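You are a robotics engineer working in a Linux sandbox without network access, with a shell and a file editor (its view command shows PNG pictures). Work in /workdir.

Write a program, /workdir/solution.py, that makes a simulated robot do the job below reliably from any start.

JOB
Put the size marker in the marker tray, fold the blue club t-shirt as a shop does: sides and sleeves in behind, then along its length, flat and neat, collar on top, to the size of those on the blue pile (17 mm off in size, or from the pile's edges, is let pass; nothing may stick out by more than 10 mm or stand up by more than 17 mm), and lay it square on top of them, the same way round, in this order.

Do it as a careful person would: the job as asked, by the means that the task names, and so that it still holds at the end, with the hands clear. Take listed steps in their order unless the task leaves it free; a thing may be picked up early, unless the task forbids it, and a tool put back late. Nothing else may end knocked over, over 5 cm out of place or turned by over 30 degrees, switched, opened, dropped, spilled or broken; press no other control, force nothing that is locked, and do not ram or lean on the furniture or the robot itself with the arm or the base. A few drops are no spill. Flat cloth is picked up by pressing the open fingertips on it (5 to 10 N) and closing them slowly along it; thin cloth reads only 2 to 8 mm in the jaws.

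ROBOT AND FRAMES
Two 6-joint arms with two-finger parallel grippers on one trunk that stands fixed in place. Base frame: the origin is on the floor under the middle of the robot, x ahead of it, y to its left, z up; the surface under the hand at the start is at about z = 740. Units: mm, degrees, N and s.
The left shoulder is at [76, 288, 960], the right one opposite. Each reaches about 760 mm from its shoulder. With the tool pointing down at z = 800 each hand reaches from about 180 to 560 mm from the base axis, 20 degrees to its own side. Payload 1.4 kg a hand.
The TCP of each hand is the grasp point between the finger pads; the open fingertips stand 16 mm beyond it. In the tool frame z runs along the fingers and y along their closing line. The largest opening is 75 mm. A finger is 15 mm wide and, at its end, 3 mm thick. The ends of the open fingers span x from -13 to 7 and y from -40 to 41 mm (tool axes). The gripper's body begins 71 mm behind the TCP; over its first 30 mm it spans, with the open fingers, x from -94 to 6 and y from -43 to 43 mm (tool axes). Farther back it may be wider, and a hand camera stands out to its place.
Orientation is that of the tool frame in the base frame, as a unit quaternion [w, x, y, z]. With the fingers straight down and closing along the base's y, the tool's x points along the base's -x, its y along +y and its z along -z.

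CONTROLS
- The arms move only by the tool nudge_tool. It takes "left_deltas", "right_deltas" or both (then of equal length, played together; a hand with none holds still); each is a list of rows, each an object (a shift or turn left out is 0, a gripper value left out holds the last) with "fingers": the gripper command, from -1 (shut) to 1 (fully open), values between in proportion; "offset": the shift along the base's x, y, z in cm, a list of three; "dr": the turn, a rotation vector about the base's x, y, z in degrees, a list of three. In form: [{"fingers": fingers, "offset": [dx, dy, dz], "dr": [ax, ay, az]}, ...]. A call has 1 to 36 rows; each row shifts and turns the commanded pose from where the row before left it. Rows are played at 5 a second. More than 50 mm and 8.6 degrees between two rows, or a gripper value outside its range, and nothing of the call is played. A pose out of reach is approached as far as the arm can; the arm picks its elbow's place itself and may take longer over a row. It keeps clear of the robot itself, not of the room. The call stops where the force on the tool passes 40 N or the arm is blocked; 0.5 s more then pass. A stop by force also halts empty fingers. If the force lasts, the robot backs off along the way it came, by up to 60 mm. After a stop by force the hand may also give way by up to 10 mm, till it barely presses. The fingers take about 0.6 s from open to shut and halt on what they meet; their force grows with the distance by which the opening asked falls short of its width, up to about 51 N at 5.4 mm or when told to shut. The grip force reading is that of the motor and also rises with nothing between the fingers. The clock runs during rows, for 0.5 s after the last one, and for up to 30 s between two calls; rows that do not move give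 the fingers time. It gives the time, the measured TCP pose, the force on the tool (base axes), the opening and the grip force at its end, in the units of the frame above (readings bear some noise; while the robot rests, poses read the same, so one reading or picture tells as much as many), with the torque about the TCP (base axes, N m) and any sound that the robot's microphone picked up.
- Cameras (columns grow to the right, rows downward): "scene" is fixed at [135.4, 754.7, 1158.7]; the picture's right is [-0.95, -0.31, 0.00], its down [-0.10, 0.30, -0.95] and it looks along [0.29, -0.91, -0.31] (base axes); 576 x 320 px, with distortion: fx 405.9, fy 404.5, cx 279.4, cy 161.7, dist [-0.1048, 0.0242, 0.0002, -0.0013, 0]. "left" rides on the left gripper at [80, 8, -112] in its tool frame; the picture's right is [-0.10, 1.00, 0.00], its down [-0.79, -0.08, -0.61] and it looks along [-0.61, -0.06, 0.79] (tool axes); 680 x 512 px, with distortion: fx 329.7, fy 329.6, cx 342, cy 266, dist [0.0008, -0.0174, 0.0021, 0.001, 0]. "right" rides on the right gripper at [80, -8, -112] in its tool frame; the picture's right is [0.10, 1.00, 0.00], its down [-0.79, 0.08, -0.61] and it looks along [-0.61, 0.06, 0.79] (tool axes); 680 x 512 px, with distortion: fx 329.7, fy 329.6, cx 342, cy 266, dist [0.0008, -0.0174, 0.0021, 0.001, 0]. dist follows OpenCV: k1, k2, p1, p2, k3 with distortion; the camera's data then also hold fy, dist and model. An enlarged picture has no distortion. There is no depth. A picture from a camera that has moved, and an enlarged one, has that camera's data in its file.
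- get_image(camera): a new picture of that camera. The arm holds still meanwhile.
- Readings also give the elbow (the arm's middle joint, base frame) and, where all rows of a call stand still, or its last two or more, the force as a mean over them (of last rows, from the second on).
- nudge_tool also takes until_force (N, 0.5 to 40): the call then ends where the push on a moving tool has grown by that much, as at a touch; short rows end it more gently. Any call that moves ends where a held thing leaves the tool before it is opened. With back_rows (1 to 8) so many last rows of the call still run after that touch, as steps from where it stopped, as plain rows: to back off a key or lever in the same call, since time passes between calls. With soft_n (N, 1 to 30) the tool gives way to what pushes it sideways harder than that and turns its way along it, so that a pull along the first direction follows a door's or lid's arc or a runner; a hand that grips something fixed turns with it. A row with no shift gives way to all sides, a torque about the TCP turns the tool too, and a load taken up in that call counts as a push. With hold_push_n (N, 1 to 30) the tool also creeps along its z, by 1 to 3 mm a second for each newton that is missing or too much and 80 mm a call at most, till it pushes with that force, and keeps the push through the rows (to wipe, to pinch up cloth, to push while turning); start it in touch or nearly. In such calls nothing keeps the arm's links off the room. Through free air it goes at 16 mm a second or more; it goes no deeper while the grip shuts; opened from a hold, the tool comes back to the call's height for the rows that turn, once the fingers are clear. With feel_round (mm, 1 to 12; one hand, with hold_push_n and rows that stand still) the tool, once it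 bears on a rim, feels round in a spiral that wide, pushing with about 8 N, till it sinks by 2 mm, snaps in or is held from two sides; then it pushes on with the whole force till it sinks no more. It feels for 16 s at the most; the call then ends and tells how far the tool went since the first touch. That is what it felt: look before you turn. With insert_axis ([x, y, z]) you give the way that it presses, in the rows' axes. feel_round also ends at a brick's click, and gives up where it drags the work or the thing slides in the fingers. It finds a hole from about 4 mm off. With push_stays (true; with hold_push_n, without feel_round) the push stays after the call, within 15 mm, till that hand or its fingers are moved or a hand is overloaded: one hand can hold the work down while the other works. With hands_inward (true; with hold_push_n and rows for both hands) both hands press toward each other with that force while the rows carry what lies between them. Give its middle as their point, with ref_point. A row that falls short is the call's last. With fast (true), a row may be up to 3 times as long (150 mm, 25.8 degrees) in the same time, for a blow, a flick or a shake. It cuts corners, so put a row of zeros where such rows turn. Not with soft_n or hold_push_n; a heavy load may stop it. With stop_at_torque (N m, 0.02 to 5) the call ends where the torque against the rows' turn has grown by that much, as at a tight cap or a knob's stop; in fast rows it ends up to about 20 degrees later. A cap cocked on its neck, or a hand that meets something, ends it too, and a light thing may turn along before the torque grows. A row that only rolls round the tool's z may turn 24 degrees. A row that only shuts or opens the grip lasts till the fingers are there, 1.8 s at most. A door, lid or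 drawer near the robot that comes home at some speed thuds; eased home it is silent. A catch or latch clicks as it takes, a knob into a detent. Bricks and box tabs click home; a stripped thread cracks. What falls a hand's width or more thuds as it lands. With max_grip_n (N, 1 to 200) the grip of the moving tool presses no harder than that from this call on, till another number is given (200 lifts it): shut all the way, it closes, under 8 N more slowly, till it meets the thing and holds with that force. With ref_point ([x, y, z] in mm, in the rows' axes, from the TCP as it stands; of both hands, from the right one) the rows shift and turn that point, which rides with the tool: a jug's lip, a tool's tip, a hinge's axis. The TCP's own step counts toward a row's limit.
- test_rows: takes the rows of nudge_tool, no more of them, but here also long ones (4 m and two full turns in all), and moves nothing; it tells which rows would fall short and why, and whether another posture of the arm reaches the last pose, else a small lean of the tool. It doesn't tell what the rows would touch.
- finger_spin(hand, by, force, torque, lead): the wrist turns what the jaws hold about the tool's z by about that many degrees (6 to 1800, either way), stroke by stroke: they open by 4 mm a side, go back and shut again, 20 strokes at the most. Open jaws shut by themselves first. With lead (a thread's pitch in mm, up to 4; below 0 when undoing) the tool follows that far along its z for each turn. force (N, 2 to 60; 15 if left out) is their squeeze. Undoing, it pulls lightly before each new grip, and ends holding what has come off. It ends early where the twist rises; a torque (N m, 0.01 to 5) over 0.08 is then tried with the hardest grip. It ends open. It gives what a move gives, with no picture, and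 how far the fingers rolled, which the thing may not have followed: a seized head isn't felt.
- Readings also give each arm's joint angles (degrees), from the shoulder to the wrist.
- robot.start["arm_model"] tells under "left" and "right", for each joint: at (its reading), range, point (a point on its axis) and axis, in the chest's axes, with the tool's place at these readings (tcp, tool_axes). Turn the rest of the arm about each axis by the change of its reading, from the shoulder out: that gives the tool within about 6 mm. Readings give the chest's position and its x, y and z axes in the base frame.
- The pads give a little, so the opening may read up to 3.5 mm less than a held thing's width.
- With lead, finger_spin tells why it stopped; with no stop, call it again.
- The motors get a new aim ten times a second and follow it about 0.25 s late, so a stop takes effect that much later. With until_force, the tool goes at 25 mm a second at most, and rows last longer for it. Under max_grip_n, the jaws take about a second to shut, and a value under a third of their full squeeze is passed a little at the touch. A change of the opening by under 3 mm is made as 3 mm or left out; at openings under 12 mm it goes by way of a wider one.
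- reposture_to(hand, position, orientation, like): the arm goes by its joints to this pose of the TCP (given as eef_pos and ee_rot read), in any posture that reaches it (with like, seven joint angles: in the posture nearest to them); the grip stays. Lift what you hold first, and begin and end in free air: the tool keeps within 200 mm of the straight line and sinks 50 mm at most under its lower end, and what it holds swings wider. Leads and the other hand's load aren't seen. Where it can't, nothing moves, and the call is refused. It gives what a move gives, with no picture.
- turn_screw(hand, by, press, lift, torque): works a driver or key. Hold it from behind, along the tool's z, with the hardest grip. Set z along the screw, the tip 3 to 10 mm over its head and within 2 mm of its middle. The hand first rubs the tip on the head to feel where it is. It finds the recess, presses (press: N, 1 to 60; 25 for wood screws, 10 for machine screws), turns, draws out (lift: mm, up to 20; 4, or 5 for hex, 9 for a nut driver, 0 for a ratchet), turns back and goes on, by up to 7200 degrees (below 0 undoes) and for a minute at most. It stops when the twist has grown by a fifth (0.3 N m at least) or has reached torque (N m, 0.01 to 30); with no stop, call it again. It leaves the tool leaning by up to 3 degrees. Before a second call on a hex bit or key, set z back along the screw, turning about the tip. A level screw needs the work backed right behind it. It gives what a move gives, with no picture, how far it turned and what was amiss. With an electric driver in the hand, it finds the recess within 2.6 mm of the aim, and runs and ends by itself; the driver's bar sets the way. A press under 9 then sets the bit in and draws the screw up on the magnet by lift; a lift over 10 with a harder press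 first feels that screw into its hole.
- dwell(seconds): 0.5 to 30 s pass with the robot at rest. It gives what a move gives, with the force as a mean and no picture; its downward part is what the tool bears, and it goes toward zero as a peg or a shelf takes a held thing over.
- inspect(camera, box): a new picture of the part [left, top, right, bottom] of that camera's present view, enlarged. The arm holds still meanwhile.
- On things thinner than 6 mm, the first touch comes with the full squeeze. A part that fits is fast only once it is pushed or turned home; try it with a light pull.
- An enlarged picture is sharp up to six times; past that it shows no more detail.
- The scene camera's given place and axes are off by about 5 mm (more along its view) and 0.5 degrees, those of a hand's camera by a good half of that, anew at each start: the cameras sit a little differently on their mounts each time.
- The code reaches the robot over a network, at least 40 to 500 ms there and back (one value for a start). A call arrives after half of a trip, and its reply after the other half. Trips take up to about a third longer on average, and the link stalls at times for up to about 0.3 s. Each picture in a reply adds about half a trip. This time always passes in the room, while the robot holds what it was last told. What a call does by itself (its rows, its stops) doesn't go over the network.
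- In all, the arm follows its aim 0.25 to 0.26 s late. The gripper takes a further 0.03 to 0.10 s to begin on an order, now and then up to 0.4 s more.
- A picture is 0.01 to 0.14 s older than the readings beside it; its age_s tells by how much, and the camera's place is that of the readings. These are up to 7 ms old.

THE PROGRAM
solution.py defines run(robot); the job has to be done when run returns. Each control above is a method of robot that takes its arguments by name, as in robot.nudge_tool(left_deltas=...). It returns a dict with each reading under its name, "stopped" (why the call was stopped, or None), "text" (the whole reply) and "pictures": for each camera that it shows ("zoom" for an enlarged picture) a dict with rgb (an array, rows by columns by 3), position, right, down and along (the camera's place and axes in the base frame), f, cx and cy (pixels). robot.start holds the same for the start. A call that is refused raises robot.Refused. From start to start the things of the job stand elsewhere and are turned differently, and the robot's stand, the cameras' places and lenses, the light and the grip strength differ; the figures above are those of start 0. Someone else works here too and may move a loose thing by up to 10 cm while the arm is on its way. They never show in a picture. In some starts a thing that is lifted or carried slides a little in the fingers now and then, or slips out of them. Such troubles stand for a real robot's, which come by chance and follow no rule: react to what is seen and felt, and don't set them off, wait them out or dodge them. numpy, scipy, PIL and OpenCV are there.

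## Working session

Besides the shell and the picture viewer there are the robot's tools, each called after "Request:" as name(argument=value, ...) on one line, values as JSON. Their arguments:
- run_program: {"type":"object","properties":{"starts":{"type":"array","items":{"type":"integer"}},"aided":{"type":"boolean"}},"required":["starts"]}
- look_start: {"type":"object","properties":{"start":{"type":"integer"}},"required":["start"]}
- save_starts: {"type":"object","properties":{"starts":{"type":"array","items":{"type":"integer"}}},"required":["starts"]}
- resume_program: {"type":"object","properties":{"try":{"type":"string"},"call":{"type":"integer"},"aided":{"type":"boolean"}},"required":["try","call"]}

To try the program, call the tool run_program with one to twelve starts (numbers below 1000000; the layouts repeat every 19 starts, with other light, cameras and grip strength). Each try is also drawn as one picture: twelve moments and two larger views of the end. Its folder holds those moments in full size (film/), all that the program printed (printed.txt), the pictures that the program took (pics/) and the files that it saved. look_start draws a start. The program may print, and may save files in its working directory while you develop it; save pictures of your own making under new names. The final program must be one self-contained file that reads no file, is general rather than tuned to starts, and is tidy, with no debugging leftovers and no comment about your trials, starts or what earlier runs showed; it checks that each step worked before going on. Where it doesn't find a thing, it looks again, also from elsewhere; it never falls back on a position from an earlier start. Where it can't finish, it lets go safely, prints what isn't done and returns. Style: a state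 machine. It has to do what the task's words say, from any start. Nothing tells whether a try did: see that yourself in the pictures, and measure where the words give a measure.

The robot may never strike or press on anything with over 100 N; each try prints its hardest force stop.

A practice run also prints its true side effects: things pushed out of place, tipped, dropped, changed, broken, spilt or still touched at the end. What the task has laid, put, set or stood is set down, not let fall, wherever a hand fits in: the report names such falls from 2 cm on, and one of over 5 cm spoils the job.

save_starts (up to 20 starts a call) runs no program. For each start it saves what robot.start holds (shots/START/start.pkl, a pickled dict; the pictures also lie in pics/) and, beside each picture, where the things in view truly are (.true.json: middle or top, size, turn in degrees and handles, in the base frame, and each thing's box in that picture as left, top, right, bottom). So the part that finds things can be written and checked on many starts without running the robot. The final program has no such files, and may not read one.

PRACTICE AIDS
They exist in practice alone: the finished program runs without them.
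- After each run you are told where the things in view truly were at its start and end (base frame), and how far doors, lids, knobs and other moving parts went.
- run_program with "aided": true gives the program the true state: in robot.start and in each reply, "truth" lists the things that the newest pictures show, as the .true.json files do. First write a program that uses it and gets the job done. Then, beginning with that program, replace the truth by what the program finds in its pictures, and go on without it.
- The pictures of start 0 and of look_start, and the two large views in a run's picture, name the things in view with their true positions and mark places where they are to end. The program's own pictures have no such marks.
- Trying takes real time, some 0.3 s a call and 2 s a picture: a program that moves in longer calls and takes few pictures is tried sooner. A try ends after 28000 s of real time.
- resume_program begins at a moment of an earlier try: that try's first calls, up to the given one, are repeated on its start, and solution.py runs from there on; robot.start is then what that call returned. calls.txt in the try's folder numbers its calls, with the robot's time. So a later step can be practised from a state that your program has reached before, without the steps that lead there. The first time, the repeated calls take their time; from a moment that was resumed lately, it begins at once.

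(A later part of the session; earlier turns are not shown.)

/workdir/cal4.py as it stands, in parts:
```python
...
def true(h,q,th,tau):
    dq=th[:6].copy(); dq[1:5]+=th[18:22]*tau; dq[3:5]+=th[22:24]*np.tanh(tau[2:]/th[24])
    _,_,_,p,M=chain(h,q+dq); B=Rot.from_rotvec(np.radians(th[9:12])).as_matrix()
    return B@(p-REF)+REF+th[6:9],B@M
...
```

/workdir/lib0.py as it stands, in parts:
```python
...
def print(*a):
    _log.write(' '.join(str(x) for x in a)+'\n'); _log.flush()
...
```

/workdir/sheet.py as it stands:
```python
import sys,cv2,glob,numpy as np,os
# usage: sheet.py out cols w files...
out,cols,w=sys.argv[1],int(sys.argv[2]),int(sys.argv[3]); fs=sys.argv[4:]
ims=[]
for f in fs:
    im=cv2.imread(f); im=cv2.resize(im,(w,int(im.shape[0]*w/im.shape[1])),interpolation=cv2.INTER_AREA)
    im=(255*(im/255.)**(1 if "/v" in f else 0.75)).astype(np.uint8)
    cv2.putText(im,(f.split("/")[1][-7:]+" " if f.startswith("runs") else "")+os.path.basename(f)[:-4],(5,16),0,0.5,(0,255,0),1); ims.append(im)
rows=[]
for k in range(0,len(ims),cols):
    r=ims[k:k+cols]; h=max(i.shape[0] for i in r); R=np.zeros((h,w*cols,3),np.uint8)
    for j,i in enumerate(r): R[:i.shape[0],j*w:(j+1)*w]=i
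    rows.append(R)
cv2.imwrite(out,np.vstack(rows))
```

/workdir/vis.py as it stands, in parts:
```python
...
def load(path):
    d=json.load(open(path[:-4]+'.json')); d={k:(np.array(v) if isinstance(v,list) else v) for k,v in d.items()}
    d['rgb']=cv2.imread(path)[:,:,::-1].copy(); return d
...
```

```bash
cd /workdir && sed -n 108,215p core.py
```

```text
        normal = cross(UP, out)
        upper, fore, link = (np.sin(a) * out + np.cos(a) * UP for a in (
            shoulder, shoulder + np.pi - elbow - np.radians(self.ELBOW_BEND), shoulder + np.pi - elbow + pitch))
        points = self.base + np.cumsum([20 * out, self.UPPER * upper, self.FORE * fore, self.WRIST * link], axis=0)
        pivot = cross(normal, link)
        z = np.sin(yaw) * link - np.cos(yaw) * normal
        x = np.cos(roll) * pivot + np.sin(roll) * cross(z, pivot)
        axes = np.array([x, cross(z, x), z]).T
        return points, normal, pivot, Pose(points[3] + self.HAND * z + self.SIDE * x + axes @ TIP, axes)

    def joints(self, pose):
        """Joint angles for a pose as read, and the degrees to spare at the tightest joint."""
        x, _, z = pose.axes.T
        wrist = pose.tip - pose.axes @ TIP - self.HAND * z - self.SIDE * x - self.base
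        swing = np.arctan2(wrist[1], wrist[0])
        out = np.array([np.cos(swing), np.sin(swing), 0.0])
        normal = cross(UP, out)
        dip = np.arctan2(-z[2], z @ out)
        link = np.cos(dip) * out - np.sin(dip) * UP
        radius, height = (wrist - self.WRIST * link) @ out - 20, wrist[2] - self.WRIST * link[2]
        wanted = np.hypot(radius, height)
        span = np.clip(wanted, 30, self.UPPER + self.FORE - 0.01)
        elbow = np.degrees(np.arccos((self.UPPER ** 2 + self.FORE ** 2 - span ** 2) / (2 * self.UPPER * self.FORE)))
        shoulder = np.degrees(np.arctan2(radius, height)
                              - np.arccos((self.UPPER ** 2 + span ** 2 - self.FORE ** 2) / (2 * self.UPPER * span)))
        elbow -= self.ELBOW_BEND
        pivot = cross(normal, link)
        joints = np.array([np.degrees(swing), shoulder, elbow, np.degrees(dip) - shoulder + elbow - 90,
                           90 + np.degrees(np.arcsin(np.clip(z @ normal, -1, 1))),
                           np.degrees(np.arctan2(cross(pivot, x) @ z, pivot @ x))])
        return joints, self.spare(joints) - abs(wanted - span)

    def spare(self, joints):
        return np.minimum(joints - self.LIMITS[:, 0], self.LIMITS[:, 1] - joints).min()

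    def droop(self, joints):
        """Degrees by which the joints give under the arm's own weight."""
        points, normal, pivot, pose = self.chain(joints)
        centres = np.vstack([(points[:3] + points[1:]) / 2, points[3] + 50 * pose.axes[:, 2]])
        weights = np.array([1.4, 1.0, 0.47, 1.2]) * 9.81e-3
        torques = np.array([cross(weights[i:] @ (centres[i:] - points[i]), -UP) @ axis
                            for i, axis in enumerate((normal, -normal, normal, -pivot))])
        return np.r_[0, self.SAG * torques + self.PLAY * np.tanh(torques / 0.1), 0]

    def placed(self, bent_joints, errors):
        pose, mount = self.chain(bent_joints + errors[:6])[3], turn(errors[9:12])
        return Pose(mount @ (pose.tip - self.PIVOT) + self.PIVOT + errors[6:9], mount @ pose.axes)

    def true_pose(self, reading):
        joints = self.joints(reading)[0]
        return self.placed(joints + self.droop(joints), self.errors)

    def solve(self, pose):
        """Joint readings at which the tool truly has this pose, and the degrees to spare."""
        back = turn(-self.errors[9:12])
        joints, spare = self.joints(Pose(back @ (pose.tip - self.PIVOT - self.errors[6:9]) + self.PIVOT,
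                                         back @ pose.axes))
        joints = joints - self.errors[:6] - self.droop(joints)
        return joints, min(spare, self.spare(joints))

    def reading_for(self, pose):
        return self.chain(self.solve(pose)[0])[3]

    def balls(self, pose):
        """Balls (x, y, z, radius) that cover the whole arm."""
        joints = self.joints(pose)[0]
        (shoulder, elbow, knuckle, wrist), _, pivot, _ = self.chain(joints)
        slope = np.radians(joints[1] - joints[2] + 90)
        crank = elbow + 60 * (np.sin(slope) * toward(joints[0]) + np.cos(slope) * UP)
        links = [(shoulder, elbow, 42, 7), (elbow, crank, 50, 2), (crank, knuckle, 38, 7), (knuckle, wrist, 42, 2),
                 (wrist + 45 * pivot, wrist + 70 * pivot, 42, 2), (wrist, wrist + 70 * pose.axes[:, 2], 34, 3)]
        hand = np.c_[pose.tip + (self.BALLS[:, :3] - TIP) @ pose.axes.T, self.BALLS[:, 3]]
        return np.vstack([np.c_[np.linspace(a, b, n), np.full(n, radius)] for a, b, radius, n in links] + [hand])

    def reaching(self, tip, facing, least=0.0, heading=None, spare=6.0):
        """The most upright pose with the fingertips at `tip` that the arm can take."""
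        heading = bearing(tip - self.base) if heading is None else heading
        poses = (Pose(np.array(tip, float), tool_axes(facing, lean, heading)) for lean in np.arange(least, 91, 2.0))
        best = (-np.inf, None)
        for pose in poses:
            margin = self.solve(pose)[1]
            if margin >= spare:
                return pose
            best = max(best, (margin, pose), key=lambda item: item[0])
        return best[1]


def gap_between(first, second):
    distances = np.linalg.norm(first[:, None, :3] - second[None, :, :3], axis=2)
    return (distances - first[:, None, 3] - second[None, :, 3]).min()


def gap_to_stand(balls):
    """Clearance from the shelf that carries the arms."""
    outside = np.maximum(np.c_[balls[7:, 0] - 170, np.abs(balls[7:, 1]) - 440, balls[7:, 2] - 850], 0)
    return (np.linalg.norm(outside, axis=1) - balls[7:, 3]).min()


# ---------------------------------------------------------------- pictures

class View:
    """A picture with the true pose of its camera."""

    def __init__(self, picture, hidden=None):
        self.rgb = np.asarray(picture["rgb"])
        self.centre = np.array(picture["position"], float)
        self.axes = Rotation.from_matrix(np.c_[picture["right"], picture["down"], picture["along"]]).as_matrix()
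        self.lens = np.array([[picture["f"], 0, picture["cx"]], [0, picture.get("fy", picture["f"]), picture["cy"]],
```

```bash
cd /workdir && cat ops2.py && echo ------- && sed -n 1,30p ops3.py && echo ------ && cat ops5.py
```

```text
def both_edges(views, z): return tuple(np.vstack(x) for x in zip(*[edges_on(v, z) for v in views]))
def find(rig, guess, z, name=None):
    views = overview(rig, guess.frame.at(0, 0), name); fits = []
    E = both_edges(views, z); g, _ = fit_shirt(E, guess, fold_doubt=(3, 10))
    for v in views:
        sh, d = fit_shirt(edges_on(v, z), g); fits.append(sh); log('   ', v.hand, np.array(sh.frame), sh.folds.ravel(), round((d < 4).sum() / max((d < 25).sum(), 1), 2), (d < 4).sum())
    sh = Shirt(Frame(*np.mean([f.frame for f in fits], 0)), np.mean([f.folds for f in fits], 0)); log('found', name, np.array(sh.frame), sh.folds.ravel(), 'off', np.array(sh.frame) - guess.frame)
    return sh
def aim(rig, shirt, poses, widths, z=743, hover=70):
    go(rig, 'hover', eased(rig, {h: lifted(p, hover) for h, p in poses.items()}), openings=widths); out = {}
    for h, p in poses.items():
        pts, nor = edges_on(rig.look(h), z); near = np.linalg.norm(pts - p.tip[:2], axis=1) < 130
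        sh, d = fit_shirt((pts[near], nor[near]), shirt, doubt=(10, 10, .3), fold_doubt=(.01, .01))
        fix = np.r_[sh.frame.world(shirt.frame.local(p.tip)) - p.tip[:2], 0]; log('    hover', h, fix, near.sum(), (d < 3).sum())
        out[h] = Pose(p.tip + fix * (np.linalg.norm(fix) < 20), p.axes)
    go(rig, 'above', {h: lifted(p, 24) for h, p in out.items()})
    go(rig, 'near', {h: lifted(p, 3) for h, p in out.items()}, step=12)
    log('    aim', *[(out[h].tip, rig.pose(h).tip - out[h].tip) for h in out])
    return out
def grab(rig, shirt, P, w, z=743, push=7):
    W = {h: w for h in P}
    for k in range(3):
        aim(rig, shirt, P, W, z); pinch(rig, W, push, 3, 6)
        if min(rig.opening(h) for h in P) > 1: return True
        log('MISSED'); rig.play({h: [{'fingers': finger_command(w)}] for h in P})
    raise Trouble('missed')
def slide2(rig, c0, c1, spots, width, facing, push=4, step=12, stretch=0, z0=743):
    def at(t, z):
        F = Frame(*(np.array(c0) + t * (np.array(c1) - c0))); u = np.subtract(spots['left'], spots['right']); u = u / np.linalg.norm(u) * stretch * t / 2
        out = {}
        for h, m in zip(HANDS, (1, -1)):
            p = F.at(*(spots[h] + m * u), z); f = F.yaw + facing[h]; b = bearing(p - rig.arms[h].base)
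            out[h] = rig.arms[h].reaching(p, f, heading=f if abs(wrapped(f - b)) < 90 else f + 180, spare=10)
        return out
    descend(rig, at(0, z0), {h: width for h in spots}, last=1)
    rig.robot.tag = 'slide'; ws = [at(t, z0) for t in np.linspace(0, 1, 7)[1:]]; ways = {h: [w[h] for w in ws] for h in spots}; log('   check', check(rig, ways))
    rows = rig.rows_along(ways, step)
    rig.play({h: [STILL] * 6 + rows[h] + [STILL] for h in rows}, hold_push_n=push)
    log('   slid', *[rig.pose(h).tip - ws[-1][h].tip for h in HANDS])
    go(rig, 'up', {h: lifted(rig.pose(h), 40) for h in spots}, step=20)
def line_poses(rig, F, span, z):
    out = {}
    for h, m in zip(HANDS, (1, -1)):
        f = F.yaw - 180 if h == 'left' else F.yaw; p = F.at(m * span / 2, 0, z)
        for lean in range(0, 60, 3):
            P = Pose(p, tool_axes(f, lean, F.yaw - 90))
            if rig.arms[h].solve(P)[1] > 6: break
        out[h] = P
    return out
def under(rig, shirt, side, W, w=36, h=185, drag=0, pull=8, SL=186, SH=-214, step=18, skew=0):
    F = shirt.frame.moved((SL + SH) / 2, side * W, skew); span = SL - SH
    grab(rig, shirt, line_poses(rig, F, span, 743), w)
    l, r = rig.pose('left').tip, rig.pose('right').tip; F = Frame(*((l + r) / 2)[:2], bearing(l - r)); span = np.linalg.norm(l - r)
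    def at(d, z, p=pull): return line_poses(rig, F.moved(0, -side * d), span + p, 743 + z)
    run_ways(rig, 'lift', [at(10, 25), at(70, 85), at(h - 5, h)], step=step + 4)
    run_ways(rig, 'lay', [at(h - 35, h - 20), at(70 - drag * .5, 85), at(20 - drag * .8, 30, pull / 2), at(8 - drag, 10, 0)], step=step)
    rig.robot.tag = 'open'; rig.play(each(lambda h, m: [{'fingers': finger_command(22)}] * 2))
    run_ways(rig, 'off', [at(-3 - drag, 30, 0), at(-8 - drag, 80, 0)], step=15)
    return Shirt(shirt.frame.moved(0, side * (drag + 10)), list(shirt.folds) + [(side * 90 + skew, W)])
def halve(rig, shirt, w=40, inset=16, S0=0, h=245, pull=6, kind='R', push=7, drag=0):
    (a1, w1), (a2, w2) = shirt.folds[:2]; F = shirt.frame.moved(S0, (w1 - w2) / 2, (a1 + a2) / 2); half = (w1 + w2) / 2 - inset
    def at(d, z, p=pull, t=0):
        if kind == 'E': return each(lambda h, m: rig.arms[h].reaching(F.at(d, m * (half + p / 2), 745 + z), F.yaw, heading=F.yaw))
        return each(lambda h, m: on_table(Pose(F.at(d, m * (half + p / 2), 745 + z), turn(t * toward(F.yaw - 90)) @ tool_axes(F.yaw - m * 90, 30 if m > 0 else 16, F.yaw - m * 90))))
    grab(rig, shirt, at(0, 0, 0), w, 748, push); rig.look('left'); rig.look('right')
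    run_ways(rig, 'lift', [at(0, 30), at(20, 120, t=10), at(45, h, t=24)], step=20); rig.look('scene'); rig.look('left'); rig.look('right')
    run_ways(rig, 'lay', [at(15, h - 30, t=20), at(-90, 105, t=8), at(-150 - drag, 35), at(-170 - drag, 12, 0)], step=16); rig.look('scene')
    rig.robot.tag = 'open'; rig.play(each(lambda h, m: [{'fingers': finger_command(26)}] * 2))
    run_ways(rig, 'off', [at(-178 - drag, 40, 0), at(-180 - drag, 90, 0)], step=15)
    return Shirt(shirt.frame.moved(-175 - drag), list(shirt.folds) + [(180, -S0)])
def carry(rig, shirt, pile, w=44, deep=18, h=240, push=7, tilt=12):
    (a1, w1), (a2, w2), (a3, w3) = shirt.folds; A = rig.arms['right']
    F = shirt.frame.moved(-w3, (w1 - w2) / 2, (a1 + a2) / 2)
    go(rig, 'park', {'left': rest_pose(rig.arms['left'])})
    m = max((90, -90), key=lambda f: min(A.solve(Pose(pile.at(-100, 0, 815), tool_axes(pile.yaw + f, tilt, pile.yaw)))[1], A.solve(Pose(F.at(deep, 0), tool_axes(F.yaw + f)))[1]))
    grab(rig, shirt, {'right': Pose(F.at(deep, 0, 748), tool_axes(F.yaw + m))}, w, 750, push); rig.look('right')
    def at(G, d, z, t): return {'right': Pose(G.at(d, 0, z), tool_axes(G.yaw + m, t, G.yaw))}
    run_ways(rig, 'lift', [at(F, deep + 10, 780, 0), at(F, 110, 880, 10), at(F.moved(0, -50), 125, 802 + h, 32)], step=20); rig.look('scene')
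    run_ways(rig, 'over', [at(pile, 118, 802 + h, 28)], step=18); rig.look('scene'); rig.look('right')
    run_ways(rig, 'lay', [at(pile, 95, 802 + h - 30, 24), at(pile, -20, 905, tilt), at(pile, -85, 840, tilt), at(pile, -114 + 12, 818, tilt)], step=16); rig.look('scene'); rig.look('right')
    rig.robot.tag = 'open'; rig.play({'right': [{'fingers': finger_command(30)}] * 2})
    run_ways(rig, 'off', [at(pile, -112, 845, tilt), at(pile, -112, 900, 0)], step=15)
def marker_to_tray(rig, marker, tray):
    A = rig.arms['right']; go(rig, 'park', {'left': rest_pose(rig.arms['left'])})
    f = max((90, -90), key=lambda f: A.solve(Pose(marker.at(0, 0, 807), tool_axes(marker.yaw + f, 20, marker.yaw + f)))[1])
    P = Pose(marker.at(0, 0, 808), tool_axes(marker.yaw + f, 20, marker.yaw + f)); descend(rig, {'right': P}, {'right': 62}, last=0)
    rig.play({'right': [{'fingers': -1}]}, max_grip_n=20); Q = Pose(tray.at(0, 0, 751), tool_axes(0, 20, 0))
    go(rig, 'carry', {'right': [lifted(P, 50), lifted(Q, 110), lifted(Q, 25)]}); go(rig, 'set', {'right': Q}, step=12)
    rig.play({'right': [{'fingers': finger_command(58)}]}, max_grip_n=200); go(rig, 'up', {'right': lifted(Q, 90)})
def pile_view(rig, pile, name):
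    go(rig, 'look', {'right': watch_pose(rig.arms['right'], pile.at(0, 0, 810), 0, 1040)}, openings={'right': 75}); v = rig.look('right')
    cv2.imwrite(name + '.png', plan_view([v], pile, (-180, 180), (-180, 180), 812, .6)[..., ::-1]); zoom(rig, pile.at(0, 0, 800), 60)
-------
def pitched(arm, tip, axes, heading, least=0, spare=6):
    best = (-999, None)
    for t in np.arange(least, 70, 3):
        P = Pose(np.array(tip, float), turn(t * toward(heading - 90)) @ axes); s = arm.solve(P)[1]
        if s > spare: return P
        best = max(best, (s, P), key=lambda i: i[0])
    return best[1]
def nip(rig, widths, push=7): return nip2(rig, widths, push)
def nip_old(rig, widths, push=7):
    pinch(rig, widths, push, 3, 6)
    if rig.state['stopped']: rig.robot.tag='reclose'; rig.play({h: [{'fingers': -1}] for h in widths})
def grab(rig, shirt, P, w, z=743, push=7, least=1.3):
    W = {h: w for h in P}
    for k in range(2):
        aim(rig, shirt, P, W, z); nip(rig, W, push)
        if min(rig.opening(h) for h in P) > least: return True
        log('MISSED'); go(rig, 'letgo', {h: [lifted(rig.pose(h), z) for z in (6, 10, 14, 30)] for h in P}, openings=W)
    raise Trouble('missed')
def flip(rig, shirt, W, w=36, near=242, far=622, pull=8, SL=186, SH=-214, step=22, kind=0):
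    F = shirt.frame.moved((SL + SH) / 2, W); span = SL - SH; h = W + 260
    grab(rig, shirt, line_poses(rig, F, span, 743), w)
    l, r = rig.pose('left').tip, rig.pose('right').tip; F = Frame(*((l + r) / 2)[:2], bearing(l - r)); span = np.linalg.norm(l - r)
    def at(x, z, p=pull): return line_poses(rig, Frame(x, F.y, 87 if z > 200 or x > F.x + 80 else F.yaw), span + p, 743 + z)
    run_ways(rig, 'lift', [at(F.x + 5, 25), at(F.x - 10, 150), at(near + 20, h - 70), at(near, h), at(near, h - 12)], step=step); rig.look('scene')
    first = [[at(near + 30, h - 24), at(near + 130, h - 70)], [at(near + 130, h - 70)], [at(near + 60, h - 34), at(near + 180, h - 90)]][kind]
    run_ways(rig, 'lay', first + [at(far - 110, 135), at(far - 35, 48, pull / 2), at(far, 14, 0)], step=[20, 40, 20][kind])
    rig.robot.tag = 'open'; rig.play(each(lambda h, m: [{'fingers': finger_command(22)}] * 2))
    run_ways(rig, 'off', [at(far + 4, 34, 0), at(far, 80, 0)], step=15)
    return Shirt(Frame(far - W + 28, F.y, 87).moved(-(SL + SH) / 2), [(-90, W - 14)])
def over(rig, shirt, W, w=30, arc=.75, skew=0, sleeve=(104, 247), hem=(-208, 160), step=14):
------
import json
from scipy import optimize
def setup(robot):
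    rig=begin(robot); S=calibrated(rig); L=layout(S)
    things=[o for c in ['scene','left','right'] for o in json.load(open(f'/workdir/shots/{L}/pics/000_{c}.true.json'))['things']]
    T=shirt_truth([o for o in things if o['name']=='blue club t-shirt'][0])
    rig.mine=lambda p: S.world(T.local(np.array(p,float))); rig.dyaw=S.yaw-T.yaw
    rig.frame_of=lambda o: Frame(*rig.mine(o['centre']),o['yaw']+90+rig.dyaw)
    rig.S,rig.L,rig.edge,rig.left_edge=S,L,TRAYS[L][0]-380,TRAYS[L][1]+775
    rig.pile=rig.frame_of(max([o for o in things if o['name']=='folded club t-shirt'],key=lambda o:o['centre'][2]))
    rig.wall=rig.mine((330,TRAYS[L][1]-175))[1]; rig.tray=Frame(*rig.mine(TRAYS[L]),0)
    for o in things: rig.robot.seen.setdefault(o['name'],o)
    return rig
def do_marker(rig):
    rig.look('scene'); marker_to_tray(rig,rig.frame_of(rig.robot.seen['size marker']),rig.tray)
def nip2(rig, widths, push=8):
    pinch(rig, widths, push, 4, 7, axis=True)
    if rig.state['stopped']: rig.robot.tag='reclose'; rig.play({h: [{'fingers': -1}] for h in widths})
def outward(arm, tip, axes, spare=5):
    return pitched(arm, tip, axes, bearing(np.array(tip)-arm.base), 0, spare)
def eased(rig, wanted, spare=6, gap=14):
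    """The poses nearest in turn to those wanted that the arms can take side by side."""
    hands = list(wanted)
    def poses(v): return {h: Pose(wanted[h].tip, turn(v[3*i:3*i+3]) @ wanted[h].axes) for i, h in enumerate(hands)}
    def faults(v):
        P = poses(v); B = {h: rig.arms[h].balls(P[h]) for h in hands}; out = []
        for h in hands:
            out += [spare - rig.arms[h].solve(P[h])[1], (20 - gap_to_stand(B[h])) / 3, (rig.wall + 15 - (B[h][:, 1] - B[h][:, 3]).min()) / 3]
        if len(hands) == 2: out.append((gap - gap_between(*B.values())) / 3)
        return np.maximum(out, 0)
    v = np.zeros(3 * len(hands))
    if faults(v).any(): v = optimize.least_squares(lambda v: np.r_[v / 12, faults(v)], v, x_scale=10, max_nfev=30, xtol=1e-3, ftol=1e-3).x
    if np.abs(v).max() > 8: log('     eased', v, faults(v).max().round(1))
    return poses(v)
def end_views(rig, F, z, name):
    go(rig, 'look', {'left': rest_pose(rig.arms['left'])})
    top_view(rig, F, 'v'+name, z+20); side_view(rig, F, 's'+name, z+10)
def carry2(rig, F, pile, kind, half=98, push=10):
    xp, t, w, along = {1: (48, half-32, 52, 1), 2: (70, half-26, 56, 1), 3: (62, half-35, 50, 0), 4: (62, half-19, 50, 0), 6: (0, half-25, 50, 0)}[kind]
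    def at(G, d, z, pitch, t):
        def one(h, m):
            axes = tool_axes(G.yaw-m*90, 22, G.yaw-m*90) if along else tool_axes(G.yaw, 4, G.yaw-m*90)
            return Pose(G.at(d, m*t, z), turn(pitch*toward(G.yaw-90))@axes)
        return eased(rig, each(one))
    P = at(F, xp, 755, 0, t); descend(rig, P, {h: w for h in HANDS}); nip2(rig, {h: w for h in HANDS}, push)
    t = np.linalg.norm(rig.pose('left').tip-rig.pose('right').tip)/2+2; L = xp+114-(20 if along else 0); top = 802; log('span', 2*t); x0 = -102
    if kind == 6:
        run_ways(rig, 'lift', [at(F, 0, 800, 0, t), at(F, 0, 930, 0, t)], step=18); rig.look('scene')
        run_ways(rig, 'lay', [at(pile, 30, 930, 0, t), at(pile, 0, 822, 0, t)], step=15); end = 0
    else:
        pitch = 20 if along else 40; end = xp
        run_ways(rig, 'lift', [at(F, xp-4, 785, 4, t), at(F, xp-55, 870, pitch*.6, t), at(F, -95, top+L+30, pitch, t)], step=18); rig.look('scene')
        run_ways(rig, 'over', [at(pile, x0, top+L+30, pitch, t), at(pile, x0, top+L+8, pitch, t)], step=18); rig.look('scene')
        run_ways(rig, 'lay', [at(pile, x0+L*np.sin(a)*k, top+18+(L-14)*np.cos(a)*k, pitch*np.cos(a), t) for a, k in zip(np.radians([20, 45, 70]), (.97, .95, .95))]+[at(pile, end, top+20, 0, t-2)], step=14)
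    rig.robot.tag = 'open'; rig.play(each(lambda h, m: [{'fingers': finger_command(w*.7)}] * 2))
    run_ways(rig, 'off', [at(pile, end+(8 if kind == 2 else 0), top+45, 0, t+(6 if kind in (4, 6) else 0)), at(pile, end, top+110, 0, t+10)], step=15)
```

```bash
cd /workdir && cat ops6.py && echo ------- && grep -n -A14 "def look_pose" ops7.py && echo ------ && cat ops11.py && echo ----- && grep -n -A12 "def tips" ops9.py && cat t8.py t9.py multi.py strips.py fake.py
```

```text
def pair(rig, F, d, t, z, lean, pitch=0):
    return eased(rig, each(lambda h, m: Pose(F.at(d, m*t, z), turn(pitch*toward(F.yaw-90)) @ tool_axes(F.yaw-m*90, lean, F.yaw-m*90))))
def line_of(shirt, s):
    (a1, w1), (a2, w2) = shirt.folds[:2]; t1 = (w1 - s*np.cos(np.radians(a1)))/np.sin(np.radians(a1)); t2 = (w2 - s*np.cos(np.radians(a2)))/np.sin(np.radians(a2))
    return shirt.frame.moved(s, (t1+t2)/2, (a1+a2)/2), (t1-t2)/2
def take(rig, shirt, s, inset, w=40, push=10):
    F, half = line_of(shirt, s); t = half-inset; lean = np.interp(t, [35, 50, 70], [38, 30, 20]); W = {h: w for h in HANDS}
    aim(rig, shirt, pair(rig, F, 0, t, 750, lean), W, 749); nip2(rig, W, push)
    l, r = rig.pose('left').tip, rig.pose('right').tip; log('span', 2*t, np.linalg.norm(l-r))
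    if min(rig.opening(h) for h in HANDS) < 1.3: raise Trouble('missed')
    return Frame(*((l+r)/2)[:2], F.yaw), max(t, np.linalg.norm(l-r)/2), lean
def leave(rig, F, d, t, z, lean, w=26, back=8):
    rig.robot.tag = 'open'; rig.play(each(lambda h, m: [{'fingers': finger_command(w)}] * 2))
    run_ways(rig, 'off', [pair(rig, F, d-back, t+8, z+28, lean), pair(rig, F, d-back, t+25, z+80, lean)], step=15)
def halveK(rig, shirt, inset=45, S0=-10, h=240, fwd=45):
    F, t, lean = take(rig, shirt, S0, inset)
    def at(d, z, pitch=0, p=1.5): return pair(rig, F, d, t+p, 745+z, lean, pitch)
    run_ways(rig, 'lift', [at(0, 30), at(fwd*.45, 120, 8), at(fwd, h, 16)], step=20); rig.look('scene')
    run_ways(rig, 'lay', [at(fwd-30, h-30, 14), at(fwd-135, 105, 6), at(fwd-195, 40), at(fwd-215, 16, 0, 0)], step=16)
    leave(rig, F, fwd-215, t, 761, lean)
    return F.moved(fwd-215+98)
def halveB(rig, shirt, sp=105, inset=42, fwd=-40):
    F, t, lean = take(rig, shirt, sp, inset, 44, 12); H = 226+sp; h1 = 227-sp+30; G = F.moved(fwd-105)
    def at(d, z, pitch=0, p=1.5): return pair(rig, G, d, t+p, 745+z, lean, pitch)
    run_ways(rig, 'lift', [at(105-fwd, 30), at(105-fwd*.3, 150, 12), at(112, H+12, 25)], step=22); rig.look('scene')
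    run_ways(rig, 'lay', [at(80, H-35, 20), at(-45, h1+20, 5), at(-30, h1), at(88, h1, 10)], step=18); rig.look('scene')
    run_ways(rig, 'lay', [at(75, h1-35, 8), at(sp-113+25, 62), at(sp-113, 34, 0, 0)], step=14); rig.look('scene')
    leave(rig, G, sp-113, t, 779, lean, 44, 0)
    return G
def halveT(rig, shirt, inset=35, L1=85):
    F, t, lean = take(rig, shirt, -226+L1, inset)
    def at(d, z, pitch=0, p=1.5): return pair(rig, F, d, t+p, 745+z, lean, pitch)
    run_ways(rig, 'tuck', [at(0, 30), at(25, L1+12), at(5, L1-15), at(-45, 40), at(-62, 16, 0, 0)], step=16)
    leave(rig, F, -62, t, 761, lean); rig.look('scene')
    n = rig.mine(rig.robot.seen['blue club t-shirt']['neck']); shirt = Shirt(shirt.frame.moved(*(shirt.frame.local(n)-[211, 0])), shirt.folds); side_view(rig, shirt.frame.moved(-60), 's4')
    hem = shirt.frame.local(rig.mine(np.array(rig.robot.seen['blue club t-shirt']['own_corners'])[:2])); log('hem', hem.ravel())
    F, t, lean = take(rig, shirt, -10, inset); e = hem[:, 0].mean()+10-205
    run_ways(rig, 'roll', [at(-5, 30), at(-60, 100), at(e+125, 125), at(e+80, 95)], step=16); rig.look('scene')
    run_ways(rig, 'roll', [at(e+20, 40), at(e, 16, 0, 0)], step=14)
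    leave(rig, F, e, t, 761, lean)
    return F.moved(e+98)
def slide3(rig, frames, spots, facing, z0=746, push=4, step=12, stretch=5):
    u = np.subtract(spots['left'], spots['right']); u = u/np.linalg.norm(u)*stretch/2
    def at(F, k):
        def one(h, m):
            p = F.at(*(spots[h]+m*u*k), z0); f = F.yaw+facing[h]; b = bearing(p-rig.arms[h].base)
            return rig.arms[h].reaching(p, f, heading=f if abs(wrapped(f-b)) < 90 else f+180, spare=10)
        return each(one)
    descend(rig, at(frames[0], 0), {h: 40 for h in HANDS}, last=1); ws = []
    for a, b in zip(frames, frames[1:]): ws += [Frame(*(np.array(a)+t*(np.array(b)-a))) for t in np.linspace(0, 1, 5)[1:]]
    ws = [at(F, (i+1)/len(ws)) for i, F in enumerate(ws)]; ways = {h: [w[h] for w in ws] for h in HANDS}; log('   check', check(rig, ways))
    rows = rig.rows_along(ways, step); rig.robot.tag = 'slide'
    rig.play({h: [STILL]*6+rows[h]+[STILL] for h in rows}, hold_push_n=push, insert_axis=[0, 0, -1])
    log('   slid', *[rig.pose(h).tip-ws[-1][h].tip for h in HANDS])
    go(rig, 'up', {h: lifted(rig.pose(h), 40) for h in spots}, step=20)
def make_strip(rig, W=86, skew=1.5, total=168, skew2=-2):
    go(rig,'rest',{h:rest_pose(rig.arms[h]) for h in HANDS})
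    goal=Frame(rig.edge+275,min(max(rig.pile.y+95+290,80),rig.left_edge-270),90)
    slide3(rig,[rig.S,goal],{'left':np.array((150,100)),'right':np.array((-170,-110))},{'left':-40,'right':-20},743,stretch=8)
    sh=find(rig,Shirt(goal._replace(yaw=85),[]),743,'v1')
    sh=under(rig,sh,1,W,drag=sh.frame.at(0,W)[0]-max(295,rig.edge+70),skew=skew)
    sh=find(rig,sh,747,'v2')
    sh=under(rig,sh,-1,total-sh.folds[0][1],h=168,skew=sh.folds[0][0]-90+skew2)
    return find(rig,sh,749,'v3')
-------
1:def look_pose(arm, target, height=1000.0, off=15.0):
2-    """A pose from which the hand camera looks nearly straight down on the target."""
3-    way = bearing(target - arm.base); best = (np.inf, None)
4-    for spin in (0, 25, -25, 50, -50, 75, -75):
5-        for lean in (0, -8, 8, -16, 16, 24):
6-            for z in (height, height - 40):
7-                axes = tool_axes(way + spin, lean, way + spin); mount = axes @ ([80, 0, -112] - TIP); up = z + mount[2] - target[2]
8-                pose = Pose(target - up * np.tan(np.radians(off + lean)) * toward(way + spin) + up * UP - mount, axes)
9-                cost = abs(spin) / 25 + abs(lean) / 8 + (height - z) / 20 + 3 * max(0, 9 - arm.solve(pose)[1])
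10-                best = min(best, (cost, pose), key=lambda item: item[0])
11-    return best[1]
12-def top_view(rig, F, name, z=760, R=170):
13-    hand = 'right'; go(rig, 'look', {'left': rest_pose(rig.arms['left'])})
14-    go(rig, 'look', {hand: look_pose(rig.arms[hand], F.at(0, 0, z), z+250)}, openings={hand: 75}); v = rig.look(hand)
15-    im = plan_view([v], F, (-R, R), (-R, R), z, .6); c = int(R / .6); a, b = int(114.5 / .6), int(94.5 / .6); cv2.rectangle(im, (c - b, c - a), (c + b, c + a), (255, 255, 0), 1)
------
def held(F, d, t, z, lean, v, roll=0):
    """v: pitch, yaw, extra roll of each hand"""
    return {h: Pose(F.at(d, m*t, z), turn(v[3*i+1]*UP)@turn(-m*(roll+v[3*i+2])*toward(F.yaw))@turn(v[3*i]*toward(F.yaw-90))@tool_axes(F.yaw-m*90, lean[i], F.yaw-m*90)) for i, (h, m) in enumerate(zip(HANDS, (1, -1)))}
def fit_hold(rig, F, d, t, z, lean, v0, roll=0, start=None):
    def faults(v):
        P = held(F, d, t, z, lean, v, roll); B = {h: rig.arms[h].balls(P[h]) for h in HANDS}; out = []
        for h in HANDS: out += [5-rig.arms[h].solve(P[h])[1], (20-gap_to_stand(B[h]))/3, (rig.wall+10-(B[h][:, 1]-B[h][:, 3]).min())/3]
        return np.maximum(out+[(12-gap_between(*B.values()))/3], 0)
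    v0 = np.array(v0, float)
    if not faults(v0).any(): return v0
    v = optimize.least_squares(lambda v: np.r_[(v-v0)/np.array([30, 6, 4]*2), faults(v)], v0 if start is None else start, x_scale=10, max_nfev=40, xtol=1e-3, ftol=1e-3).x
    if faults(v).max() > 1.5: log('     FAULT', d, z, v, faults(v))
    return v
def onto_pile2(rig, F, t, lean, roll, shirt, pull=3, w=40, push=10, z=750):
    pile = rig.pile; W = {h: w for h in HANDS}; zero = np.zeros(6)
    far = fit_hold(rig, pile, 112, t+pull, 1040, lean, zero, roll, np.array([25, 0, 0, 10, 0, 0.])); log('far', far); far = far*[1, 0, 0, 1, 0, 0]
    aim(rig, shirt, held(F, 0, t, z, lean, zero), W, 749)
    nip2(rig, W, push); l, r = rig.pose('left').tip, rig.pose('right').tip; log('span', 2*t, np.linalg.norm(l-r), 'moved', F.local(l), F.local(r))
    if min(rig.opening(h) for h in HANDS) < 1.3: raise Trouble('missed')
    F = Frame(*((l+r)/2)[:2], F.yaw); t = (t+np.linalg.norm(l-r)/2)/2
    def at(G, d, z, k, q, p=pull): return held(G, d, t+p, z, lean, fit_hold(rig, G, d, t+p, z, lean, k*far, q*roll), q*roll)
    run_ways(rig, 'lift', [at(F, 0, 772, 0, 0), at(F, 10, 880, .1, .8), at(F, 10, 1040, .5, 1)], step=24); tips(rig, F, 'hang')
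    run_ways(rig, 'over', [at(pile.moved(0, 130), 112, 1040, .8, 1), at(pile, 112, 1040, 1, 1)], step=20); rig.robot.dwell(seconds=.5); tips(rig, pile, 'over')
    run_ways(rig, 'lay', [at(pile, *a) for a in [(95, 1005, .85, 1), (45, 975, .6, 1), (-20, 915, .35, .6), (-75, 858, .1, .15), (-94, 835, 0, 0)]]+[at(pile, -103, 822, 0, 0, 0)], step=16)
    rig.robot.tag = 'open'; rig.play(each(lambda h, m: [{'fingers': finger_command(26)}] * 2))
    run_ways(rig, 'off', [at(pile, -108, 852, 0, 0, 4), at(pile, -100, 915, 0, 0, 10)], step=15)
def top_view(rig, F, name, z=760, R=170):
    hand = 'right'; z -= 6
    go(rig, 'look', {hand: look_pose(rig.arms[hand], F.at(-45, 0, z), min(z+290, 1090), 10)}, openings={hand: 75}); v = rig.look(hand)
    im = plan_view([v], F, (-R, R), (-R, R), z, .6); c = int(R / .6); a, b = int(114.5 / .6), int(94.5 / .6); cv2.rectangle(im, (c - b, c - a), (c + b, c + a), (255, 255, 0), 1)
    cv2.imwrite(name + '.png', im[..., ::-1]); ts = np.arange(-160, 161.); K = v.cloth_or_table(grid_on(F, np.array([-80, -40, 0, 40, 70.]), ts, z))
    log('outline', *[(int(ts[k > .5].max()), int(ts[k > .5].min())) if (k > .5).any() else None for k in K]); return v
-----
21:def tips(rig, F, tag='tips'):
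22-    rig.look('scene'); o = rig.robot.seen['blue club t-shirt']; c = F.local(rig.mine(np.array(o['own_corners']))); n = F.local(rig.mine(np.array(o['neck'])))
23-    log(tag, np.round(c.ravel()).astype(int), 'neck', np.round(n).astype(int), 'top', o['top_z'], 'corners', np.round(F.local(rig.mine(np.array(o['corners']))).ravel()).astype(int)); return c[:2, 0].mean()
24-def halveC(rig, shirt, sp=140, inset=45, w=52, xt=505, short=50, pull=4, step=20, end_pitch=0):
25-    F, t, lean = take(rig, shirt, sp, inset, w, 12); tips(rig, F); L = 226+sp-20; d0 = xt-F.x; over = 227-sp
26-    def at(d, z, pitch=0, p=pull): return pair(rig, F, d, t+p, 741+z, lean, pitch)
27-    run_ways(rig, 'lift', [at(-2, 35), at(d0*.3-10, 150, 8), at(d0-10, 280, 18), at(d0, L+22, 25)], step=26)
28-    tips(rig, F.moved(d0), 'hang'); side_view(rig, F.moved(d0), 's4a', 830)
29-    H = L-170
30-    run_ways(rig, 'lay', [at(d0-30, L-8, 22), at(d0-90, L-55, 14), at(d0-175, L-135, 6), at(d0-215, H, 0)], step=step)
31-    hem = d0+tips(rig, F.moved(d0), 'laid'); side_view(rig, F.moved(d0-120), 's4b', 790)
32-    if not -70 < hem-d0 < 40: hem = d0-20
33-    e = hem+short-over-20; xf = hem-165
import os
exec(open('core.py').read()); exec(open('part2.py').read()); os.chdir('tmp'); exec(open('../devkit.py').read()); os.chdir('..')
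import json
class R: pass
def shot(i):
    r=R(); r.start=pickle.load(open(f'shots/{i}/start.pkl','rb')); return Rig(r)
def tr(i,name):
    for c in['scene','left','right']:
        for o in json.load(open(f'shots/{i}/pics/000_{c}.true.json'))['things']:
            if o['name']==name: return o
def put(g,ways):
    g.state=dict(g.state)
    for h,w in ways.items():
        p=g.arms[h].reading_for(w[-1] if isinstance(w,list) else w); q=Rotation.from_matrix(p.axes).as_quat()
        g.state[h+'_eef_pos']=p.tip-p.axes@TIP; g.state[h+'_ee_rot']=[q[3],*q[:3]]
if __name__=='__main__':
  for i in range(19):
    g=shot(i); T=shirt_truth(tr(i,'blue club t-shirt')); m=[]
    for h,o in(HANDS,HANDS[::-1]):
        for w in[{o:rest_pose(g.arms[o])}]+[{h:survey_pose(g.arms[h],T.at(226,0),*l)} for l in SURVEY]:
            m.append(check(g,w)); put(g,w)
    print(i,np.min(m,0),np.argmin(m,0))
exec(open('t8.py').read().split("if __name__")[0])
import glob
from PIL import Image
def pic(f):
    d=json.load(open(f[:-4]+'.json')); d['rgb']=np.array(Image.open(f).convert('RGB')); return d
def views_of(run,i,opening=75):
    g=shot(i); st=g.state; out=[]
    mounts={h:g.hand_view(h,st['pictures'][h]).mount for h in HANDS}
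    for f in sorted(glob.glob(run+'/pics/*_left.png')+glob.glob(run+'/pics/*_right.png')):
        h=f[:-4].split('_')[-1]; d=pic(f); v=View(d); axes=v.axes@mounts[h][1].T; tip=v.centre-axes@mounts[h][0]
        q=Rotation.from_matrix(axes).as_quat(); g.state=dict(st); g.state[h+'_eef_pos']=tip-axes@TIP; g.state[h+'_ee_rot']=[q[3],*q[:3]]
        v=g.hand_view(h,d); v.name=os.path.basename(f); out.append(v)
    return g,out
# multi.py run out cols name...: labelled sheet of several saved views
import sys,glob,re,cv2,numpy as np
run,out,cols=sys.argv[1],sys.argv[2],int(sys.argv[3]); items=[]; W=int(__import__('os').environ.get('W',1600))//cols; rows=[]
for d in glob.glob(f'runs/{run}_start*'):
    t=open(d+'/log.txt').read(); items.append(((re.findall(r'KIND (.*)',t) or [''])[0],int(d.split('start')[1]),d))
items.sort()
for name in sys.argv[4:]:
    ims=[]
    for k,s,d in items:
        f=f'{d}/{name}.png'; im=cv2.imread(f) if glob.glob(f) else None
        if im is not None and im.shape[1]==700: im=im[40:440] if name in('v2','v3') else im[:600,100:600]
        ims.append((im,f'{s} {k}'))
    H=max([int(W*i.shape[0]/i.shape[1]) for i,_ in ims if i is not None]+[10]); L=[]
    for im,lab in ims:
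        im=np.zeros((H,W,3),np.uint8) if im is None else cv2.resize(im,(W,H),interpolation=cv2.INTER_AREA)
        cv2.putText(im,lab,(4,H-6),0,.5,(0,255,0),1); L.append(im)
    L+=[L[0]*0]*(-len(L)%cols); rows+=[np.hstack(L[i:i+cols]) for i in range(0,len(L),cols)]
cv2.imwrite(f'tmp/{out}.png',np.vstack(rows))
import re,sys,glob,numpy as np
np.set_printoptions(precision=0,suppress=True,linewidth=220)
for run in sys.argv[1:]:
  for d in sorted(glob.glob(f'runs/{run}_start*'),key=lambda d:int(d.split('start')[1])):
    L=open(d+'/log.txt').read().split('\n'); out=[]; T=None; stage=0
    def truth(l):
        g=lambda k: np.array(eval(re.search(k+r'=(\[\[.*?\]\]|\[.*?\])',l).group(1)),float)
        return g('own_corners'),g('neck'),int(re.search(r'top_z=(\d+)',l).group(1))
    for i,l in enumerate(L):
        if l.startswith('   truth'): T=truth(l)
        if "[pinch {'left': 3" in l or ('[pinch' in l and stage<3):
            m=re.findall(r'\| [lr] \[\s*([-\d.]+)\s+([-\d.]+).*?w([\d.]+)',l); n=T[1]
            out.append('pin '+' '.join(f'({float(x)-n[0]:4.0f},{float(y)-n[1]+211:4.0f}) w{w}' for x,y,w in m)+(' STOP' if 'stopped' in l else ''))
        if l.startswith('found v'):
            stage+=1
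            if stage in(2,3):
                c,n,top=T; f=[float(x) for x in re.findall(r'-?\d+\.\d*',l)]
                out.append(f'| hem {n[0]-c[0,0]:4.0f} {n[0]-c[1,0]:4.0f} tip {n[0]-c[2,0]:4.0f} {n[0]-c[3,0]:4.0f} top {top} fx {f[0]-n[0]:3.0f} |')
    print(d[5:].replace('_start',' '),' '.join(out))
# dry run of solution.py against a kinematic stand-in (no cloth): catches typos and tight poses
import sys, os, pickle, json, numpy as np
from scipy.spatial.transform import Rotation
class Fake:
    class Refused(Exception): pass
    def __init__(s, i):
        s.start = pickle.load(open(f'/workdir/shots/{i}/start.pkl', 'rb')); s.st = {k: v for k, v in s.start.items() if k != 'pictures'}; s.st['text'] = ''; s.st['stopped'] = None
        s.start['truth'] = [o for c in ['scene', 'left', 'right'] for o in json.load(open(f'/workdir/shots/{i}/pics/000_{c}.true.json'))['things']]; s.st.pop('truth', None)
    def nudge_tool(s, **kw):
        for h in ('left', 'right'):
            for r in kw.get(h + '_deltas', []):
                assert np.linalg.norm(r.get('offset', [0])) <= 5*(3 if kw.get('fast') else 1) and np.linalg.norm(r.get('dr', [0])) <= 8.6*(3 if kw.get('fast') else 1)
                s.st[h + '_eef_pos'] = np.add(s.st[h + '_eef_pos'], 10 * np.array(r.get('offset', [0, 0, 0])))
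                w, x, y, z = s.st[h + '_ee_rot']; q = (Rotation.from_rotvec(np.radians(r.get('dr', [0, 0, 0]))) * Rotation.from_quat([x, y, z, w])).as_quat(); s.st[h + '_ee_rot'] = [q[3], *q[:3]]
                if 'fingers' in r: s.st[h + '_gripper_width'] = max(3, (r['fingers'] + 1) * 37.5)
        return dict(s.st)
    def dwell(s, **kw): return dict(s.st)
    def get_image(s, camera): return {'pictures': {camera: s.start['pictures'][camera]}}
    def inspect(s, **kw): return {}
os.makedirs('/workdir/tmp/dry', exist_ok=True); os.chdir('/workdir/tmp/dry'); open('log.txt', 'w')
G = {}; exec(open('/workdir/solution.py').read(), G); G['variant'] = lambda: int(sys.argv[2]) if len(sys.argv) > 2 else 0
G['calibrated'] = lambda rig: setattr(rig,'key','state.pkl') or G['shirt_truth'](G['truth'](rig.robot.start, 'blue club t-shirt'))
G['fit_shirt'] = lambda e, sh, **k: (G['Shirt'](sh.frame, np.array(sh.folds, float).reshape(-1, 2)), np.zeros(5))
G['true_shirt'] = lambda rig: (np.array([[520, 60.], [520, 0]]), np.array([510, 30.]))
for i in map(int, sys.argv[1].split(',')): G['log']('=== layout', i); G['run'](Fake(i))
```

```bash
cd /workdir && sed -n 215,222p core.py && ls runs | tr '\n' ' ' | cut -c1-3000 && du -sh runs && df -h . | tail -1 && for r in runs/029_start*; do echo $r $(ls $r/pics/*.png | wc -l); done; python3 - <<'E'
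import json
for o in json.load(open('/workdir/shots/0/pics/000_right.true.json'))['things']: print(o)
E
python3 sheet.py tmp/a.png 3 600 shots/0/pics/000_right.png shots/5/pics/000_right.png shots/8/pics/000_right.png shots/14/pics/000_right.png shots/7/pics/000_right.png shots/8/pics/000_left.png
```

```text
        self.lens = np.array([[picture["f"], 0, picture["cx"]], [0, picture.get("fy", picture["f"]), picture["cy"]],
                              [0, 0, 1]], float)
        self.distortion = np.array(picture.get("dist", np.zeros(5)), float)
        smooth = cv2.GaussianBlur(self.rgb.astype(np.float32), (0, 0), 0.8)
        self.red = smooth[..., 0]
        self.blueness = (smooth[..., 2] - self.red) / (smooth[..., 2] + self.red + 12)
        self.clear = np.ones(self.red.shape, np.uint8)
        for points in hidden or []:
002_start0 003_start15 004_start15 005_start15 005_start9 006_start15 007_start15 007_start17 008_start15 008_start17 009_start0 009_start15 009_start17 009_start9 010_start0 010_start15 010_start17 010_start9 011_start0 011_start15 011_start17 011_start2 011_start4 011_start9 012_start0 012_start15 012_start17 012_start28 012_start3 012_start34 012_start4 012_start9 013_start0 013_start12 013_start14 013_start15 013_start17 013_start18 013_start3 013_start4 013_start7 013_start9 014_start0 014_start12 014_start15 014_start17 014_start3 014_start4 014_start7 014_start9 015_start0 015_start12 015_start17 015_start18 015_start2 015_start3 015_start4 015_start9 016_start0 016_start12 016_start15 016_start17 016_start3 016_start4 016_start7 016_start9 017_start17 018_start17 019_start17 020_start0 020_start12 020_start14 020_start15 020_start17 020_start18 020_start28 020_start3 020_start34 020_start4 020_start7 020_start9 021_start0 021_start12 021_start15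 021_start17 021_start18 021_start2 021_start28 021_start3 021_start34 021_start4 021_start7 021_start9 022_start0 022_start17 022_start18 022_start2 022_start3 022_start4 022_start7 022_start9 023_start0 023_start12 023_start17 023_start18 023_start2 023_start3 023_start4 023_start9 024_start0 024_start12 024_start14 024_start15 024_start18 024_start2 024_start28 024_start3 024_start34 024_start4 024_start7 024_start9 025_start0 025_start12 025_start15 025_start17 025_start18 025_start2 025_start28 025_start3 025_start34 025_start4 025_start7 025_start9 026_start0 026_start12 026_start15 026_start17 026_start18 026_start2 026_start28 026_start3 026_start34 026_start4 026_start7 026_start9 027_start15 028_start15 029_start12 029_start13 029_start16 029_start17 029_start18 029_start22 029_start23 029_start26 029_start3 029_start4 029_start7 029_start9 
2.5G	runs
/dev/vda        252G  4.3G   77G   6% /
runs/029_start12 26
runs/029_start13 38
runs/029_start16 38
runs/029_start17 26
runs/029_start18 26
runs/029_start22 38
runs/029_start23 38
runs/029_start26 38
runs/029_start3 26
runs/029_start4 26
runs/029_start7 26
runs/029_start9 26
{'name': 'size marker', 'centre': [284.0, -279.0, 812.0], 'size': [60.0, 38.0, 20.0], 'yaw': -88.0, 'tilt': 0, 'foot_top_z': [802.0, 822.0], 'box': [202, 88, 278, 142]}
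{'name': 'tray', 'top': [555.0, -275.0, 744.0], 'size': [112.0, 82.0], 'yaw': -90.0}
{'name': 'blue club t-shirt', 'centre': [505.0, 131.0, 742.0], 'corners': [[621.0, -121.0, 743.0], [619.0, 384.0, 743.0], [273.0, 297.0, 742.0], [274.0, -36.0, 742.0]], 'top_z': 748.0, 'own_corners': [[273.0, 297.0, 742.0], [274.0, -36.0, 742.0], [621.0, -121.0, 743.0], [619.0, 384.0, 743.0]], 'lies_open': 1.0, 'neck': [708.0, 132.0, 742.0], 'box': [358, 115, 717, 362]}
{'name': 'folded club t-shirt', 'centre': [330.0, -278.0, 792.0], 'size': [189.0, 229.0, 21.0], 'yaw': -88.0, 'tilt': 0, 'foot_top_z': [782.0, 802.0], 'box': [138, 20, 339, 247]}
{'name': 'folded club t-shirt', 'centre': [337.0, -271.0, 771.0], 'size': [189.0, 229.0, 21.0], 'yaw': -87.0, 'tilt': 0, 'foot_top_z': [758.0, 783.0], 'box': [243, 23, 344, 228]}
{'name': 'folded club t-shirt', 'centre': [331.0, -279.0, 750.0], 'size': [189.0, 229.0, 21.0], 'yaw': -90.0, 'tilt': 0, 'foot_top_z': [738.0, 762.0], 'box': [163, 11, 341, 43]}
{'name': 'marker tray', 'centre': [555.0, -275.0, 748.0], 'size': [120.0, 90.0, 16.0], 'yaw': -90.0, 'tilt': 0, 'foot_top_z': [740.0, 756.0], 'box': [251, 263, 309, 315]}
```

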